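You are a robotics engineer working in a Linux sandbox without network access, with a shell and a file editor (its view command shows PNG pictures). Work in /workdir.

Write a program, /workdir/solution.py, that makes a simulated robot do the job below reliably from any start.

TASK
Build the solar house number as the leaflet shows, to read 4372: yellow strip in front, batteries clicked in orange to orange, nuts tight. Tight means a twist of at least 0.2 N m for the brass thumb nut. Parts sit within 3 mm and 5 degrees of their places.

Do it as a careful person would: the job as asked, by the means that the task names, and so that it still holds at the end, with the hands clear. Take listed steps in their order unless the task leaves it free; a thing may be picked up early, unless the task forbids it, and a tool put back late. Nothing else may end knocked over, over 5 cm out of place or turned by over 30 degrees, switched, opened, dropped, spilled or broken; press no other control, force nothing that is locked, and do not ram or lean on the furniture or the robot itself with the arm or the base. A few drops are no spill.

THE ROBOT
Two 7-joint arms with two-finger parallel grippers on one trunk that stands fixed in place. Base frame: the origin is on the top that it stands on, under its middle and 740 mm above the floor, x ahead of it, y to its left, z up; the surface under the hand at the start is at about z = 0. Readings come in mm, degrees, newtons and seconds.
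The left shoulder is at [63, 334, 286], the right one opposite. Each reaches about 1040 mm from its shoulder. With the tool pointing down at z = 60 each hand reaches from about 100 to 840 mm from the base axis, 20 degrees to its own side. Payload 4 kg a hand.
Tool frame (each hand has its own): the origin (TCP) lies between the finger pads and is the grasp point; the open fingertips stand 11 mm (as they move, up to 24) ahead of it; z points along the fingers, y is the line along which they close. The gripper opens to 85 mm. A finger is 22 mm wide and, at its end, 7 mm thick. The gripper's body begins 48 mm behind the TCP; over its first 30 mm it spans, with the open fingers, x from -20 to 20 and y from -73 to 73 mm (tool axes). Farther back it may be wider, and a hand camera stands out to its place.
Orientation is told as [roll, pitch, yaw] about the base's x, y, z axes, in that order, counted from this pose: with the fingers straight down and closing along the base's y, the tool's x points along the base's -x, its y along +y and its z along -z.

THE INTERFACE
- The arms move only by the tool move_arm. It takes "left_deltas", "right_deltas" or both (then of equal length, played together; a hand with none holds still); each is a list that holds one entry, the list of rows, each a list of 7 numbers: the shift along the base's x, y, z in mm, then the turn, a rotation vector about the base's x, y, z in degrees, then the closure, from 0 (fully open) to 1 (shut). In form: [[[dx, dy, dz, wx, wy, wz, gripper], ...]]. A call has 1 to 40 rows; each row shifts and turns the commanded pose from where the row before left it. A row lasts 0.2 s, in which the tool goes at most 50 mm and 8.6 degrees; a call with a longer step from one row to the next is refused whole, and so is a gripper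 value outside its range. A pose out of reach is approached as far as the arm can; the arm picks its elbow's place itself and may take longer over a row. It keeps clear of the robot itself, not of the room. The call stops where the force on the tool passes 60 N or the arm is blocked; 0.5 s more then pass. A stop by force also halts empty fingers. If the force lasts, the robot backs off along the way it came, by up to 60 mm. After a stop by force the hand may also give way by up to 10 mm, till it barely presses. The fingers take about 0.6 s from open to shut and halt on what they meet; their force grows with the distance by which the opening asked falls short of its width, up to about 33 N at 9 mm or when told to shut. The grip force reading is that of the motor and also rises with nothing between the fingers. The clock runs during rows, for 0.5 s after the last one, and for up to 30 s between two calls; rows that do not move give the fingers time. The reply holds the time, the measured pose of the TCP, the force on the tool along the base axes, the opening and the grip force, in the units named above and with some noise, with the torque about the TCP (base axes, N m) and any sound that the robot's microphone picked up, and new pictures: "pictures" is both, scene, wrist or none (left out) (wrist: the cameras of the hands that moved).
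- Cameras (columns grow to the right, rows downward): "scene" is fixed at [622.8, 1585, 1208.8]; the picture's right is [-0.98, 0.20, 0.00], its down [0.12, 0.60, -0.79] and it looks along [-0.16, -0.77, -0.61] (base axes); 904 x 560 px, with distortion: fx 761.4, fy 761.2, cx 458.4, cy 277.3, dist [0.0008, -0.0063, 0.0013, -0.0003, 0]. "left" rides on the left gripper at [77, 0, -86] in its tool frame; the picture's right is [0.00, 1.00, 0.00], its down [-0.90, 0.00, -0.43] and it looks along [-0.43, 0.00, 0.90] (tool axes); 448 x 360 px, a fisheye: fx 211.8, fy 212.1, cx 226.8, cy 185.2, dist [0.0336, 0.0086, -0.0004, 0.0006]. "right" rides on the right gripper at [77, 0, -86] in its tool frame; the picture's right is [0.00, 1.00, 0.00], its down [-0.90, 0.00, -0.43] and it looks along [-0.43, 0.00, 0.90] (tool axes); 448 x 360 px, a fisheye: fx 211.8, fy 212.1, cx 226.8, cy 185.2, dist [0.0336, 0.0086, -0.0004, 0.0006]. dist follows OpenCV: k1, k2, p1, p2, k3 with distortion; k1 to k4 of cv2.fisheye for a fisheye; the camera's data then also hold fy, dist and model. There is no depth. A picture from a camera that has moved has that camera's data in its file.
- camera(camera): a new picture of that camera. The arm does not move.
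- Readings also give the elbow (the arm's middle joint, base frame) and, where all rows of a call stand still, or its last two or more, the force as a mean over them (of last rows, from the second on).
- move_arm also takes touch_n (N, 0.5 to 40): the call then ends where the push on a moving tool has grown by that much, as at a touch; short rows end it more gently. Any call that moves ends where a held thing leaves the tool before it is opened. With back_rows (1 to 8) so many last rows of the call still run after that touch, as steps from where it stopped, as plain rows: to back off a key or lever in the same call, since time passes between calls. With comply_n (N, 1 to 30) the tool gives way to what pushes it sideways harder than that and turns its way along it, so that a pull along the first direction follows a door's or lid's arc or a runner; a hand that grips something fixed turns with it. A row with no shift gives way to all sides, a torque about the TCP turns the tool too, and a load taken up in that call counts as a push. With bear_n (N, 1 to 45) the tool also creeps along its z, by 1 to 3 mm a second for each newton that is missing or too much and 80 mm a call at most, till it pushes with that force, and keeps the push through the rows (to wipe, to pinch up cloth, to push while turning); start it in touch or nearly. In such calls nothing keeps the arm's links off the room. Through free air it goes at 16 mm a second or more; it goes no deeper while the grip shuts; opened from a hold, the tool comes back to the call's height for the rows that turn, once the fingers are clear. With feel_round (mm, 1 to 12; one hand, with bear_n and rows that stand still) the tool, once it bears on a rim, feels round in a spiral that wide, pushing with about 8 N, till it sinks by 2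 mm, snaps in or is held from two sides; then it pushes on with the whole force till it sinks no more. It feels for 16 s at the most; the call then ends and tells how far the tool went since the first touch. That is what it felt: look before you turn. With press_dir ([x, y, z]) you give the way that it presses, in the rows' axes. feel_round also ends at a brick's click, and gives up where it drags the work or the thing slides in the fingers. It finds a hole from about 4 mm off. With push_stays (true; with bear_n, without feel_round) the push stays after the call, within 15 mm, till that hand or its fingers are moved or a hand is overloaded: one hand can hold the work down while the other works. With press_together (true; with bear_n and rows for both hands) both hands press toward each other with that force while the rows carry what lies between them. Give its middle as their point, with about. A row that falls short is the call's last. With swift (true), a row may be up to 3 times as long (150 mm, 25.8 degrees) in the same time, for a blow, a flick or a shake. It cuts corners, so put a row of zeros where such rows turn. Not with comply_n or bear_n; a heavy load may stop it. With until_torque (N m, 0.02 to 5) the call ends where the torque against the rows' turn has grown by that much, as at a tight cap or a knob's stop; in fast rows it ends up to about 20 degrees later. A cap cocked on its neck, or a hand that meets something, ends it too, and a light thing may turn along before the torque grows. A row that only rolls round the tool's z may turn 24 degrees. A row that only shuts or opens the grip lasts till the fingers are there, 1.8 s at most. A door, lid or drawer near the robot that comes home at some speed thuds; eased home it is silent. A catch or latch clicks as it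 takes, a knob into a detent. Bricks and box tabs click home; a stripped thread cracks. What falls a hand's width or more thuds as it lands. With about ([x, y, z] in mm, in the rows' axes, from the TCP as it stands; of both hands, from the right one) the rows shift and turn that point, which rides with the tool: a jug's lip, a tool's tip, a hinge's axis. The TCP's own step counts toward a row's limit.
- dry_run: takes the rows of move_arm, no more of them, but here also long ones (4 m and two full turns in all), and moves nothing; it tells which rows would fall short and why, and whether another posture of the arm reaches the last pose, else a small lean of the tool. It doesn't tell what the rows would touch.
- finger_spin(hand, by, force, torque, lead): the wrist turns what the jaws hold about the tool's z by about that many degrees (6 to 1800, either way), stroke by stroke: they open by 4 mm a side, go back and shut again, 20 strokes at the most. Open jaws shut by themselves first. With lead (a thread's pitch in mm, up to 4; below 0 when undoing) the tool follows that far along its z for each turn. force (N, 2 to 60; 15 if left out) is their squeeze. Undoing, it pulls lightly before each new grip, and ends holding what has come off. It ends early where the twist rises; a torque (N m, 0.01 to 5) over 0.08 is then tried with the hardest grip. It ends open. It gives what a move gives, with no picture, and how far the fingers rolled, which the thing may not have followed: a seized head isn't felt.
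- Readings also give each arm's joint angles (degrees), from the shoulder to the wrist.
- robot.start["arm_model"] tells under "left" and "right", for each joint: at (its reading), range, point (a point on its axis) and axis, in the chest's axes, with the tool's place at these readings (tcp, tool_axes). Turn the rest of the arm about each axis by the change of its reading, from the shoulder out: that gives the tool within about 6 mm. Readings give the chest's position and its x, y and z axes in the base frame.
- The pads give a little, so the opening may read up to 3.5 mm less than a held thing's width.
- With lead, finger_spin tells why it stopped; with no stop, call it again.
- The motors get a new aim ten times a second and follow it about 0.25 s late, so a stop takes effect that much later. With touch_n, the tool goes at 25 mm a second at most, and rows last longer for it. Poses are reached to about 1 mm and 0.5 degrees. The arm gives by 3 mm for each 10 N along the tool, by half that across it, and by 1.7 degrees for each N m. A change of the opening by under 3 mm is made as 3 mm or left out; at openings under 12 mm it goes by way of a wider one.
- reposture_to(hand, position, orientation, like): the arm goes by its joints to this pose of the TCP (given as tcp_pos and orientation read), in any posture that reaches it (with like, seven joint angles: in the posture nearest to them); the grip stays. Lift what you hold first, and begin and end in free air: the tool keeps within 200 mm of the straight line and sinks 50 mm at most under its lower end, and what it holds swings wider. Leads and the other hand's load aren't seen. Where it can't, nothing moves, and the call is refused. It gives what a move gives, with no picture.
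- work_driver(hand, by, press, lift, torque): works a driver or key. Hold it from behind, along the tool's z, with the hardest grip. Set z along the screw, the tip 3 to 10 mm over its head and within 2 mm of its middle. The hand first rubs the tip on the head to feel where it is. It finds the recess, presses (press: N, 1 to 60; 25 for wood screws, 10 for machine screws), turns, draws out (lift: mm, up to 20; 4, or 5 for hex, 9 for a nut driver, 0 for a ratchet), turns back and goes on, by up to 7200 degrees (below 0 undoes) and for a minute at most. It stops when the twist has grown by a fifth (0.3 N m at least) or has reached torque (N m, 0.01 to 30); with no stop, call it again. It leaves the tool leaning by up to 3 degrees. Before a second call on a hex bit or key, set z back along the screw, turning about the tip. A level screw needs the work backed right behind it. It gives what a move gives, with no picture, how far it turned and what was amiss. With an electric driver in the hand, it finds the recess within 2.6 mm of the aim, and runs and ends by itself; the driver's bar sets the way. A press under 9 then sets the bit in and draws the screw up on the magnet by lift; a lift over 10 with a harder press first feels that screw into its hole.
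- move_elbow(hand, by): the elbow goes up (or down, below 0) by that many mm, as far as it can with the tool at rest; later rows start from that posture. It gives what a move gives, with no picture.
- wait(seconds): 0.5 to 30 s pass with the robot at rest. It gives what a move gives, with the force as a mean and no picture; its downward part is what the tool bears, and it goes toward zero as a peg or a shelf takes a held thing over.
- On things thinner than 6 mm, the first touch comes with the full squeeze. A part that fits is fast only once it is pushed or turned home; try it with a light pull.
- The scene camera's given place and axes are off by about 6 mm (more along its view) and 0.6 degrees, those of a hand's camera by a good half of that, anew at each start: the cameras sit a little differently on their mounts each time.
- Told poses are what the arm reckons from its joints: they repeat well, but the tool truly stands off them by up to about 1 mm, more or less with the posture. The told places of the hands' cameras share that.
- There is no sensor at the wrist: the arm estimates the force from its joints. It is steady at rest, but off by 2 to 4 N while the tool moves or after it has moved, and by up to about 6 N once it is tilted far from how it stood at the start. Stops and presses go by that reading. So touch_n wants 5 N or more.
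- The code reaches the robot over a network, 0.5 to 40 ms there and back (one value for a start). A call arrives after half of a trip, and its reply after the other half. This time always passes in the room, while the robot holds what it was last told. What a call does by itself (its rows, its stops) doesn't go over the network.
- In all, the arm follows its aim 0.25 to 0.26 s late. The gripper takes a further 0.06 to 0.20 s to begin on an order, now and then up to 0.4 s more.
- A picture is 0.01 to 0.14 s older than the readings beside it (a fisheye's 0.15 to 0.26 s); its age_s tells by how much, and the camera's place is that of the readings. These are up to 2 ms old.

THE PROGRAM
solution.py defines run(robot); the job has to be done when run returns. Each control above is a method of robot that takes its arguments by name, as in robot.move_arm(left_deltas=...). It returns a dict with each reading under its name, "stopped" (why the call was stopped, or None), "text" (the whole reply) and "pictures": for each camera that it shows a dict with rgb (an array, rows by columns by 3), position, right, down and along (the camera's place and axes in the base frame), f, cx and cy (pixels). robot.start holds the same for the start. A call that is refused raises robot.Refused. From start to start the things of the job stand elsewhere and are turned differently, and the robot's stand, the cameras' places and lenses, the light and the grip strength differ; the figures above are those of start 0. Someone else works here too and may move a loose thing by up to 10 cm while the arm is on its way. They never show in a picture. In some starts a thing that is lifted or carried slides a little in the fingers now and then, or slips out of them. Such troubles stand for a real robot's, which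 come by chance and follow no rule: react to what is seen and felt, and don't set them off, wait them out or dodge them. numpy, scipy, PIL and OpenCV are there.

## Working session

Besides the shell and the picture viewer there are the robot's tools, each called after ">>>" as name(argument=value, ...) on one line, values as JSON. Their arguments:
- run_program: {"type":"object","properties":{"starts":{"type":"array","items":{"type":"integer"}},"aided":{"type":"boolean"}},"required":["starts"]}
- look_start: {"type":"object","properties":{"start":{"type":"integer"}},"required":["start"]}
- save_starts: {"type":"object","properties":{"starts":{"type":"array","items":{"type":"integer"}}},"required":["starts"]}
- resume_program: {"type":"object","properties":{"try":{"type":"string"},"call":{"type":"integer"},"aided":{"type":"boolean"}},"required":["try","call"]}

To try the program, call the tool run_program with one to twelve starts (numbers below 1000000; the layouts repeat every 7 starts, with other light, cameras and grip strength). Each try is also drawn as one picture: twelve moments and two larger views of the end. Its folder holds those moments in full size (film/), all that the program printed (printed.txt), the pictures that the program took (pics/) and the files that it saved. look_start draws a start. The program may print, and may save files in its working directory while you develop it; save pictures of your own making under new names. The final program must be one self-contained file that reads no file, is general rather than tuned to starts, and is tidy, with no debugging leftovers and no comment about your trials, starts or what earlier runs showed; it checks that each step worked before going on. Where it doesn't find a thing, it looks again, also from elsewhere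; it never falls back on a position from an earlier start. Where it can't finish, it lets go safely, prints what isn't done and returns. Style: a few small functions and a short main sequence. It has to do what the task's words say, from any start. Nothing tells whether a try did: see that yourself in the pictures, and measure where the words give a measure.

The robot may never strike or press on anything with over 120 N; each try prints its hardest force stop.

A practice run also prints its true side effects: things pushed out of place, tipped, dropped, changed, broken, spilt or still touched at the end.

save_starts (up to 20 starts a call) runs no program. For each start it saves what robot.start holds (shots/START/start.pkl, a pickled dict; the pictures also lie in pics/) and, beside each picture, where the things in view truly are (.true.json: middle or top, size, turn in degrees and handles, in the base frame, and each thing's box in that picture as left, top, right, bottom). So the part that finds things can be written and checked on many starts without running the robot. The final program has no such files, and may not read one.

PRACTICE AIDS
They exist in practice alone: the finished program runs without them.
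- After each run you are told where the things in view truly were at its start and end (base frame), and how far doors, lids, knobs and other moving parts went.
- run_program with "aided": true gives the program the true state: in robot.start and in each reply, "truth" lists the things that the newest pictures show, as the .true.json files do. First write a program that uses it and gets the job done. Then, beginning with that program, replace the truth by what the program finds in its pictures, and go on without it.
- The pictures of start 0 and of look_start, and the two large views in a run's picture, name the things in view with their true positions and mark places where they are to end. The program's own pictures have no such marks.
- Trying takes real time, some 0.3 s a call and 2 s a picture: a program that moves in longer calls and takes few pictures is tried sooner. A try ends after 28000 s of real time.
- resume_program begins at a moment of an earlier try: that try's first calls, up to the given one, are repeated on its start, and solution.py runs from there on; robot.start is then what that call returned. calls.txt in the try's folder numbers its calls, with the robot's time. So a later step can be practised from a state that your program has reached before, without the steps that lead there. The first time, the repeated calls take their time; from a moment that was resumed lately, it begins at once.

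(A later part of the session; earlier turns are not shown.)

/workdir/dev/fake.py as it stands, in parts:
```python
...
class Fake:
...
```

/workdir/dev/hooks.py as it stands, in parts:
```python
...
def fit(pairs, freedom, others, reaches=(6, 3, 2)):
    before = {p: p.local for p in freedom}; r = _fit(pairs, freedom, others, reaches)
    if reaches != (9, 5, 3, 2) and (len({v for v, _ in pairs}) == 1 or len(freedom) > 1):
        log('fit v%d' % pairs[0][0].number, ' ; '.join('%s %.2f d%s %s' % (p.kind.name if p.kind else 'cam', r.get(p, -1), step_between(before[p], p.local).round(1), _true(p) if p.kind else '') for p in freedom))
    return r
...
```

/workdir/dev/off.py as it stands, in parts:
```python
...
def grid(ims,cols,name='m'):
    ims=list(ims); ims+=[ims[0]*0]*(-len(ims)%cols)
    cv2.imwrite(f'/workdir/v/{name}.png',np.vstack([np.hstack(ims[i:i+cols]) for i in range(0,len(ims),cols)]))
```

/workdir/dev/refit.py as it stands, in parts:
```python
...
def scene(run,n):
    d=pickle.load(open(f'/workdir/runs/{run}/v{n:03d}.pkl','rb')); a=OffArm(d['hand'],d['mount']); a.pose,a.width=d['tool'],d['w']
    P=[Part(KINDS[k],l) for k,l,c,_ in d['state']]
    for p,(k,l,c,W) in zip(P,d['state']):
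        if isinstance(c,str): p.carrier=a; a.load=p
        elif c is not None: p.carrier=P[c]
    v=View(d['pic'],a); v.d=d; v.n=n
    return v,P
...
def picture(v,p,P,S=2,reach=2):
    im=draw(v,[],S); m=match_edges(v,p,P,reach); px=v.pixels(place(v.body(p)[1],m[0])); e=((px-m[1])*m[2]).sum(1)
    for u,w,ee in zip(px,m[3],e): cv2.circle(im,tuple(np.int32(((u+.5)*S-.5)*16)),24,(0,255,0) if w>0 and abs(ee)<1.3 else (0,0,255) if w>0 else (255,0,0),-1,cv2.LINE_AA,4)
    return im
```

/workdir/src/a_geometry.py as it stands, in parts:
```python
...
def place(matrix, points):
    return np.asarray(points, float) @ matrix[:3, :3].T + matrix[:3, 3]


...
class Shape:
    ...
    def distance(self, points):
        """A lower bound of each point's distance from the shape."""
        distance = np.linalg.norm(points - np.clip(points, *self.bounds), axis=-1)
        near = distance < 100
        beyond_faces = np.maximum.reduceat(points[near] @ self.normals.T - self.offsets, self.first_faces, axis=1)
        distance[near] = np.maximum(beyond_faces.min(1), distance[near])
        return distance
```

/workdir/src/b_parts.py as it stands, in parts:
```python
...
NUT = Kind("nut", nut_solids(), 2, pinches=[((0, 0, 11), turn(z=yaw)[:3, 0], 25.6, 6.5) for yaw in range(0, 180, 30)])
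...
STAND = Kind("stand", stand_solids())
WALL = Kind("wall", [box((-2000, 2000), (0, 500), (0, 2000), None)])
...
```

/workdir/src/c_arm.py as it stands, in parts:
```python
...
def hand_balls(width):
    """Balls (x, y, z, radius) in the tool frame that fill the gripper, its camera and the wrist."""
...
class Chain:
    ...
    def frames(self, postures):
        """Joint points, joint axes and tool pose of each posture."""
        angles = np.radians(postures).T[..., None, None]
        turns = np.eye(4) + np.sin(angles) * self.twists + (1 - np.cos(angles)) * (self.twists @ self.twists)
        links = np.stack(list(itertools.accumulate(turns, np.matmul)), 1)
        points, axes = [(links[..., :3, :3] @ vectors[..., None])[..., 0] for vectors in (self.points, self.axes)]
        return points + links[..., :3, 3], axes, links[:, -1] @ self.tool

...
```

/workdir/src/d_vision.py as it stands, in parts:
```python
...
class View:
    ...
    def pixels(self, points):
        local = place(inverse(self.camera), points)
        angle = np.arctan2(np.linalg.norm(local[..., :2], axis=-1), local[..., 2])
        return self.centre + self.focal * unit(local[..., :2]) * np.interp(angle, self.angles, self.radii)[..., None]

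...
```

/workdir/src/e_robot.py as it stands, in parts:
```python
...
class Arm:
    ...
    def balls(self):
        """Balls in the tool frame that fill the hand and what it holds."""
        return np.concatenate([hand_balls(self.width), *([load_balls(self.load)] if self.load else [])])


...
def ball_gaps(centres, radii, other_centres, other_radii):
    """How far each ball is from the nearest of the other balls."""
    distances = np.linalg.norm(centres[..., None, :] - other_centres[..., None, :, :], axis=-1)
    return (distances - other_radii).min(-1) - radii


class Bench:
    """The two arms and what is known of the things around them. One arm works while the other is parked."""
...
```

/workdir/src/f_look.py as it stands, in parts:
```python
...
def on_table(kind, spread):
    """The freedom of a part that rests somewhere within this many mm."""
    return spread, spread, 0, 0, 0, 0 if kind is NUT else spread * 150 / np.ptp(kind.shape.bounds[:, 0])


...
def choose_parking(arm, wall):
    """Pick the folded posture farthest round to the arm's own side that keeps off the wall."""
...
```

View /workdir/v/m.png

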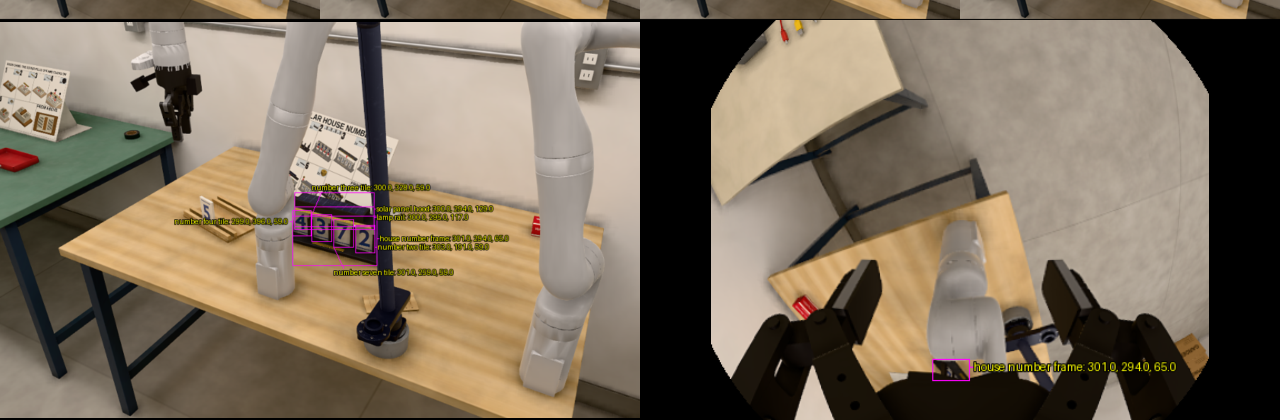

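```bash
cd /workdir; python3 - <<'E'
import sys,time; sys.path.insert(0,'dev'); from refit import *
ims=[]
for run,n in (('019_start3',49),('019_start3',50),('019_start3',52),('019_start3',57),('019_start3',65),('019_start5',50),('019_start5',51),('019_start3',59)):
    v,P=scene(run,n); L=v.arm.load or min([p for p in P if p.kind is NUT],key=lambda p:np.linalg.norm((p.pose-v.tool)[:2,3]))
    if not v.arm.load: fit([(v,L)],{L:on_table(NUT,3)},P)
    c=v.pixels(place(L.pose,(0,0,10))); im=picture(v,L,P,5); x,y=int(c[0]*5),int(c[1]*5); ims.append(im[y-150:y+150,x-150:x+150])
grid(ims,4)
from fake import Fake
G=globals(); r=Fake(G,2); b=Bench(r); v,P=scene('019_start2',37); a,o=b.arms; 
wall=[p for p in P if p.kind is WALL][0]; choose_parking(o,wall); print(o.parked.round())
for q in ([100,38,0,73,9,74,58],[101,33,-1,80,4,79,54]):
    c,rad=a.chain.balls([q],hand_balls(32)); nb=o.chain.balls([o.parked],hand_balls(85))
    print('tool',a.chain.frames([q])[2][0][:3,3].round()); print('other',ball_gaps(c,rad,*nb)[0].round()[:22]); print('stand',(STAND.shape.distance(c)-rad)[0].round()[:22])
E
```

```text
[-110.  -15.    0.   97.    0.   99.    0.]
tool [  13. -197.  200.]
other [521. 469. 421. 368. 306. 246. 184. 149. 116.  88.  50.  27.  35.  26.  27.  24.  83.  76.  96.  52.  93.  86.]
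stand [-16.  40.  99. 156. 127.  97.  72.  48.  46.  72. 100. 145.  51.  59. 107. 142.  96.  90. 118.  81.  69.  68.]
tool [ -14. -119.  214.]
other [521. 474. 429. 379. 321. 263. 208. 171. 142. 112.  78.  49.  95.  85.  74.  61. 138. 127. 145.  94. 161. 155.]
stand [-16.  44. 106. 169. 144. 119.  93.  61.  40.  48.  68. 109.  71.  81.  92.  97. 125. 115. 100. 116. 101. 103.]
```

View /workdir/v/m.png

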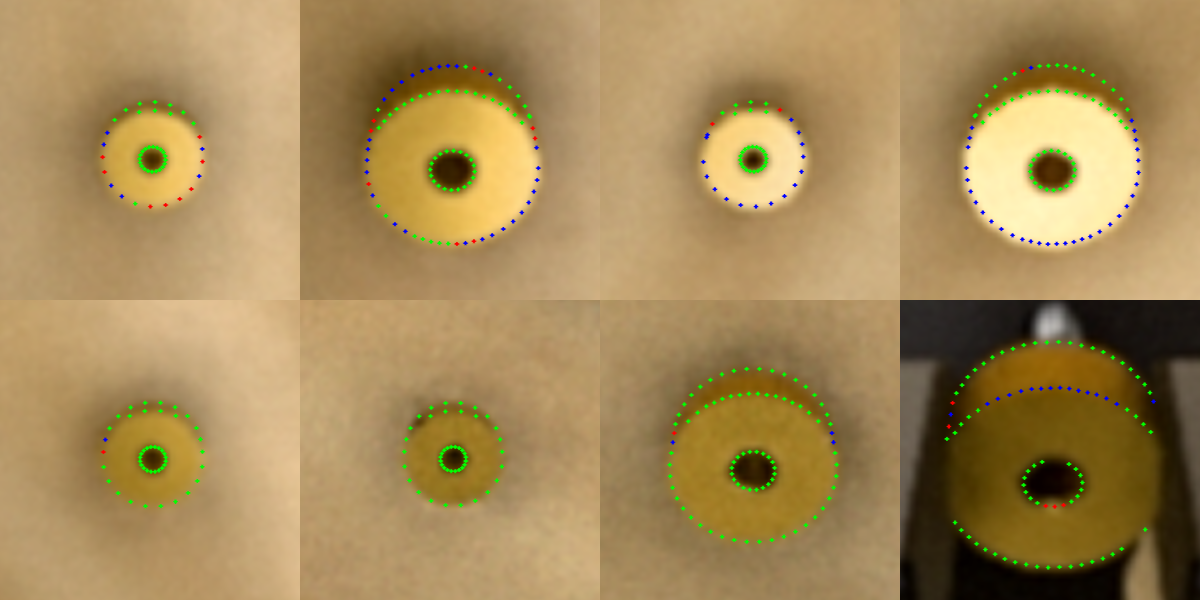

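```bash
cd /workdir; ls; wc -l src/*.py dev/*; cat dev/build.sh; cat dev/lg.sh
```

```text
dev
pics
runs
shots
solution.py
src
start0
v
    140 src/a_geometry.py
     92 src/b_parts.py
    125 src/c_arm.py
    290 src/d_vision.py
    213 src/e_robot.py
    190 src/f_look.py
    308 src/g_job.py
     45 dev/base.py
      3 dev/build.sh
      5 dev/crop.py
     17 dev/e1.py
     43 dev/e2.py
     30 dev/e3.py
     27 dev/e4.py
     25 dev/e5.py
     30 dev/e6.py
     26 dev/fake.py
     36 dev/fit1.pkl
     29 dev/fit1.py
    100 dev/fit2.py
     58 dev/hb.py
     74 dev/hooks.py
     21 dev/kin0.py
      3 dev/lg.sh
     28 dev/lib.py
      1 dev/model4.py
     10 dev/mont.py
      1 dev/mount4.pkl
     38 dev/off.py
     17 dev/ortho.py
     25 dev/p1.py
     24 dev/p2.py
     22 dev/p3.py
     33 dev/p4.py
     24 dev/p5.py
     14 dev/p6.py
      8 dev/p7.py
     13 dev/proj.py
     20 dev/refit.py
     10 dev/s1.py
     11 dev/show.py
  20720 dev/stats.pkl
      4 dev/t1.py
     25 dev/t2.py
     13 dev/t_arm.py
     27 dev/t_cal.py
     24 dev/t_find.py
     25 dev/t_plan.py
      5 dev/t_s1.py
     31 dev/t_track.py
     43 dev/t_why.py
    116 dev/vis0.py
  23262 total
#!/bin/bash
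# build.sh [extra files...]: sources + extras -> solution.py
cd /workdir; cat src/*.py "$@" > solution.py; python3 -c "import ast;ast.parse(open('solution.py').read())"; wc -l solution.py
#!/bin/bash
# lg.sh run_start [grep pattern]: compact log
sed -e 's/  */ /g; s/\[ /[/g; s/ \]/]/g; s/stopped in row \([0-9]*\) ([a-z]* hand): the force on the tool changed by as much as was asked[^|]*/touch@\1 /; s/-0\. /0 /g; s/\([0-9]\)\. /\1 /g; s/\.\]/]/g; s/ tq \[[^]]*\]//' /workdir/runs/$1/log.txt | grep -E "${2:-.}" | cut -c1-${3:-200}
```

```bash
cd /workdir; cat src/a_geometry.py src/b_parts.py
```

```text
import contextlib
import functools
import itertools

import cv2
import numpy as np
from scipy.sparse.csgraph import dijkstra
from scipy.spatial.transform import Rotation

HANDS = ("left", "right")
X, Y, Z = np.eye(3)


# ---------------------------------------------------------------- poses and solids

def pose(position=(0, 0, 0), rotation=np.eye(3)):
    matrix = np.eye(4)
    matrix[:3, :3], matrix[:3, 3] = rotation, position
    return matrix


def shift(x=0.0, y=0.0, z=0.0):
    return pose((x, y, z))


def turn(x=0.0, y=0.0, z=0.0):
    """The pose that turns by this rotation vector, in degrees."""
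    return pose(rotation=Rotation.from_rotvec([x, y, z], degrees=True).as_matrix())


def nudge(step):
    """The pose for six numbers: a shift in mm and a rotation vector in degrees."""
    return shift(*step[:3]) @ turn(*step[3:])


def inverse(matrix):
    return pose(-matrix[:3, :3].T @ matrix[:3, 3], matrix[:3, :3].T)


def place(matrix, points):
    return np.asarray(points, float) @ matrix[:3, :3].T + matrix[:3, 3]


def step_between(start, end):
    """Shift and rotation vector, in the outer frame, that lead from one pose to another."""
    spin = Rotation.from_matrix(end[:3, :3] @ start[:3, :3].T).as_rotvec(degrees=True)
    return np.r_[end[:3, 3] - start[:3, 3], spin]


def advance(start, step):
    """The pose reached from the start by a shift and a turn about the outer frame's axes."""
    return pose(start[:3, 3] + step[:3], turn(*step[3:])[:3, :3] @ start[:3, :3])


def gap(start, end):
    """Distance and angle between two poses."""
    step = step_between(start, end)
    return np.linalg.norm(step[:3]), np.linalg.norm(step[3:])


def unit(vectors):
    return vectors / (np.linalg.norm(vectors, axis=-1, keepdims=True) + 1e-12)


def heading(matrix):
    return np.degrees(np.arctan2(matrix[1, 0], matrix[0, 0]))


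def prism(bottom, top, colour):
    """A convex solid between two rings of corners; colour None stands for one whose edges are not used."""
    return np.array(bottom, float), np.array(top, float), colour


def box(xs, ys, zs, colour):
    ring = [(xs[0], ys[0]), (xs[1], ys[0]), (xs[1], ys[1]), (xs[0], ys[1])]
    return prism(*[[(x, y, z) for x, y in ring] for z in zs], colour)


def rod(start, end, radius, colour, end_radius=None, sides=20):
    axis = unit(np.subtract(end, start, dtype=float))
    across = unit(np.cross(axis, Y if abs(axis[1]) < 0.9 else X))
    angles = np.arange(sides)[:, None] * 2 * np.pi / sides
    ring = (np.cos(angles) * across + np.sin(angles) * np.cross(axis, across)) * (1 + 3.3 / sides ** 2)
    return prism(start + radius * ring, end + (end_radius or radius) * ring, colour)


class Shape:
    """A union of convex solids, with their faces and edges laid out for ray casting."""

    def __init__(self, solids):
        corners, normals, offsets, edges, owners = [], [], [], [], []
        for index, (bottom, top, _) in enumerate(solids):
            count, corner, face = len(bottom), len(corners), len(normals)
            middle = (bottom.mean(0) + top.mean(0)) / 2
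            for a, b, c in [(bottom[i], bottom[i - 1], top[i]) for i in range(count)] + [bottom[:3], top[:3]]:
                normal = unit(np.cross(b - a, c - a))
                normals.append(normal * np.sign(normal @ (a - middle)))
                offsets.append(normals[-1] @ a)
                owners.append(index)
            for i in range(count):
                a, b, side = corner + i, corner + (i - 1) % count, face + i
                edges += [(a, b, side, face + count), (a + count, b + count, side, face + count + 1),
                          (a, a + count, side, face + (i + 1) % count)]
            corners += [*bottom, *top]
        self.corners, self.normals, self.offsets = np.array(corners), np.array(normals), np.array(offsets)
        self.edges, self.owners = np.array(edges), np.array(owners)
        self.first_faces = np.searchsorted(owners, np.arange(len(solids)))
        self.colours = np.array([solids[owner][2] or (np.nan,) * 3 for owner in owners], float)
        self.pieces = [((bottom.mean(0) + top.mean(0)) / 2, colour) for bottom, top, colour in solids]
        self.bounds = np.array([self.corners.min(0), self.corners.max(0)])

    def cast(self, origins, rays):
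        """Depth (inf for a miss) and face of each ray's first hit."""
        origins, rays = np.broadcast_arrays(origins, rays + 1e-9)
        depth, face = np.full(len(rays), np.inf), np.zeros(len(rays), int)
        slabs = (self.bounds[:, None] - origins) / rays
        near = slabs.min(0).max(1) < slabs.max(0).min(1)
        if near.any():
            slope = rays[near] @ self.normals.T + 1e-12
            reach = (self.offsets - origins[near] @ self.normals.T) / slope
            inward = np.where(slope < 0, reach, -np.inf)
            enter = np.maximum.reduceat(inward, self.first_faces, axis=1)
            leave = np.minimum.reduceat(np.where(slope > 0, reach, np.inf), self.first_faces, axis=1)
            enter[(enter > leave) | (enter < 0)] = np.inf
            depth[near] = enter.min(1)
            face[near] = np.where(self.owners == enter.argmin(1)[:, None], inward, -np.inf).argmax(1)
        return depth, face

    def front_edges(self, origin):
        """The edges of the coloured faces that are turned to the origin."""
        facing = (self.normals @ origin > self.offsets) & ~np.isnan(self.colours[:, 0])
        return self.edges[facing[self.edges[:, 2:]].any(1)]

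    def distance(self, points):
        """A lower bound of each point's distance from the shape."""
        distance = np.linalg.norm(points - np.clip(points, *self.bounds), axis=-1)
        near = distance < 100
        beyond_faces = np.maximum.reduceat(points[near] @ self.normals.T - self.offsets, self.first_faces, axis=1)
        distance[near] = np.maximum(beyond_faces.min(1), distance[near])
        return distance


# ---------------------------------------------------------------- the kit
# Each part has x to the right, -y to the front and z up, as the leaflet shows it.

WOOD, BLACK, GREY, WHITE = (200, 168, 118), (48, 47, 50), (100, 102, 108), (215, 213, 208)
STEEL, YELLOW, BRASS, SHADOW = (170, 168, 165), (215, 190, 100), (170, 135, 40), (45, 37, 22)
ORANGE, GREEN, BLUE, TIN = (205, 105, 35), (45, 125, 65), (32, 38, 72), (105, 88, 65)
SLOTS, BAYS, STUDS = (-102, -34, 34, 102), (-66, 0, 66), (-150, 150)
DIGITS = {  # the stroke of each digit on its tile, as (x, z)
    "2": [(-13, 58), (-8, 67), (1, 68), (9, 62), (9, 52), (-11, 24), (18, 24)],
    "3": [(-11, 64), (-3, 69), (6, 66), (9, 57), (3, 47), (-3, 46), (7, 41), (10, 31), (4, 22), (-5, 21), (-12, 25)],
    "4": [(8, 18), (8, 70), (-14, 39), (17, 39)],
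    "5": [(12, 67), (-7, 67), (-7, 47), (3, 49), (10, 42), (10, 30), (3, 22), (-6, 21), (-13, 25)],
    "7": [(-16, 66), (12, 66), (-8, 20)]}


def frame_solids():
    solids = [box((-164, 164), (-39.4, 39.4), (0, 13), BLACK), box((-50.3, 50.3), (-34.1, -21.8), (13, 14.3), YELLOW)]
    solids += [box((max(x - 9.5, -139), min(x + 9.5, 139)), (-10, 10), (13, 78), BLACK) for x in range(-136, 137, 68)]
    for x in STUDS:
        solids += [rod((x, 0, 13), (x, 0, 106), 7.8, BLACK), rod((x, 0, 106), (x, 0, 127.5), 3, STEEL),
                   rod((x, 0, 127.5), (x, 0, 129), 3, STEEL, end_radius=2)]
    return solids


def rail_solids():
    solids = [box((-165, 165), (-24, 24), (0, 11), GREY), box((-129, 129), (-26.3, -23.9), (2, 9), YELLOW)]
    for x in BAYS:
        solids += [box((x + 25.8, x + 28.7), (-7.8, 7.8), (10, 22), ORANGE),
                   box((x - 28.7, x - 25.8), (-7.8, 7.8), (10, 22), STEEL),
                   box((x + 16.1, x + 24.1), (-17.4, -15.4), (10, 11.2), WHITE),
                   box((x + 19.1, x + 21.1), (-20.4, -12.4), (10, 11.2), WHITE)]
    return solids + [rod((x, 0, 1), (x, 0, 11.1), 3.9, SHADOW) for x in STUDS]


def hood_solids():
    return [box((-165, 165), (-23.9, 23.9), (0, 5.6), BLACK), box((-105.7, 105.7), (-23.9, 23.9), (5, 23.4), BLACK),
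            box((-100.5, 100.5), (-20.3, 20.3), (20, 23.7), BLUE)]


def battery_solids():
    return [rod((-24.6, 0, 0), (9.2, 0, 0), 6.9, GREEN), rod((9.2, 0, 0), (23.4, 0, 0), 6.9, ORANGE),
            rod((-24.8, 0, 0), (-24, 0, 0), 4.9, TIN), rod((23, 0, 0), (25, 0, 0), 2.6, TIN)]


def nut_solids():
    return [rod((0, 0, 0), (0, 0, 6), 8, BRASS), rod((0, 0, 6), (0, 0, 16), 13.1, BRASS),
            rod((0, 0, -0.1), (0, 0, 16.1), 3.4, SHADOW)]


def stand_solids():
    """The mast and the columns of the arms."""
    return [rod((0, 0, 0), (0, 0, 48), 52, None), box((-100, 75), (-25, 25), (48, 102), None),
            rod((10, 0, 100), (-210, 0, 900), 24, None, sides=12),
            rod((60, 330, 0), (60, 330, 240), 48, None), rod((60, -330, 0), (60, -330, 240), 48, None)]


class Kind:
    """A sort of thing: its shape, how many there are, the poses it can rest in and where it can be pinched.

    A pinch is a point, the direction across the pads, the width there and how far the tips reach below the point.
    """

    def __init__(self, name, solids, count=1, rests=(shift(),), pinches=()):
        self.name, self.shape, self.count, self.rests, self.pinches = name, Shape(solids), count, rests, pinches


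FRAME = Kind("frame", frame_solids())
RAIL = Kind("rail", rail_solids(), pinches=[((x, -1.1, 6), Y, 50.3, 4) for x in (0, -20, 20)])
HOOD = Kind("hood", hood_solids(), pinches=[((x, 0, 12), Y, 48, 9) for x in (0, -20, 20)])
TILE = Kind("tile", [box((-29.8, 29.8), (-3.95, 3.95), (0, 89.4), WHITE)], 5, [shift(z=8)], [((0, 0, 76), Y, 9, 17)])
BATTERY = Kind("battery", battery_solids(), 3, [shift(z=13), shift(z=7)],
               [((0, 0, 0), Y, 13.7, 3.7), ((0, 0, 0), X, 49.5, 3.7)])
NUT = Kind("nut", nut_solids(), 2, pinches=[((0, 0, 11), turn(z=yaw)[:3, 0], 25.6, 6.5) for yaw in range(0, 180, 30)])
LEAFLET = Kind("leaflet", [prism(*[[(x, -96, 0), (x, 96, 0), (x, 96, 265)] for x in (-210, 210)], WHITE)])
STAND = Kind("stand", stand_solids())
WALL = Kind("wall", [box((-2000, 2000), (0, 500), (0, 2000), None)])


class Part:
    """A thing whose pose is kept relative to what carries it: an arm, another part or, with None, the table."""

    def __init__(self, kind, local, carrier=None):
        self.kind, self.local, self.carrier, self.digit = kind, local, carrier, None

    @property
    def pose(self):
        return self.local if self.carrier is None else self.carrier.pose @ self.local

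    def pass_to(self, carrier):
        self.local, self.carrier = self.pose if carrier is None else inverse(carrier.pose) @ self.pose, carrier
```

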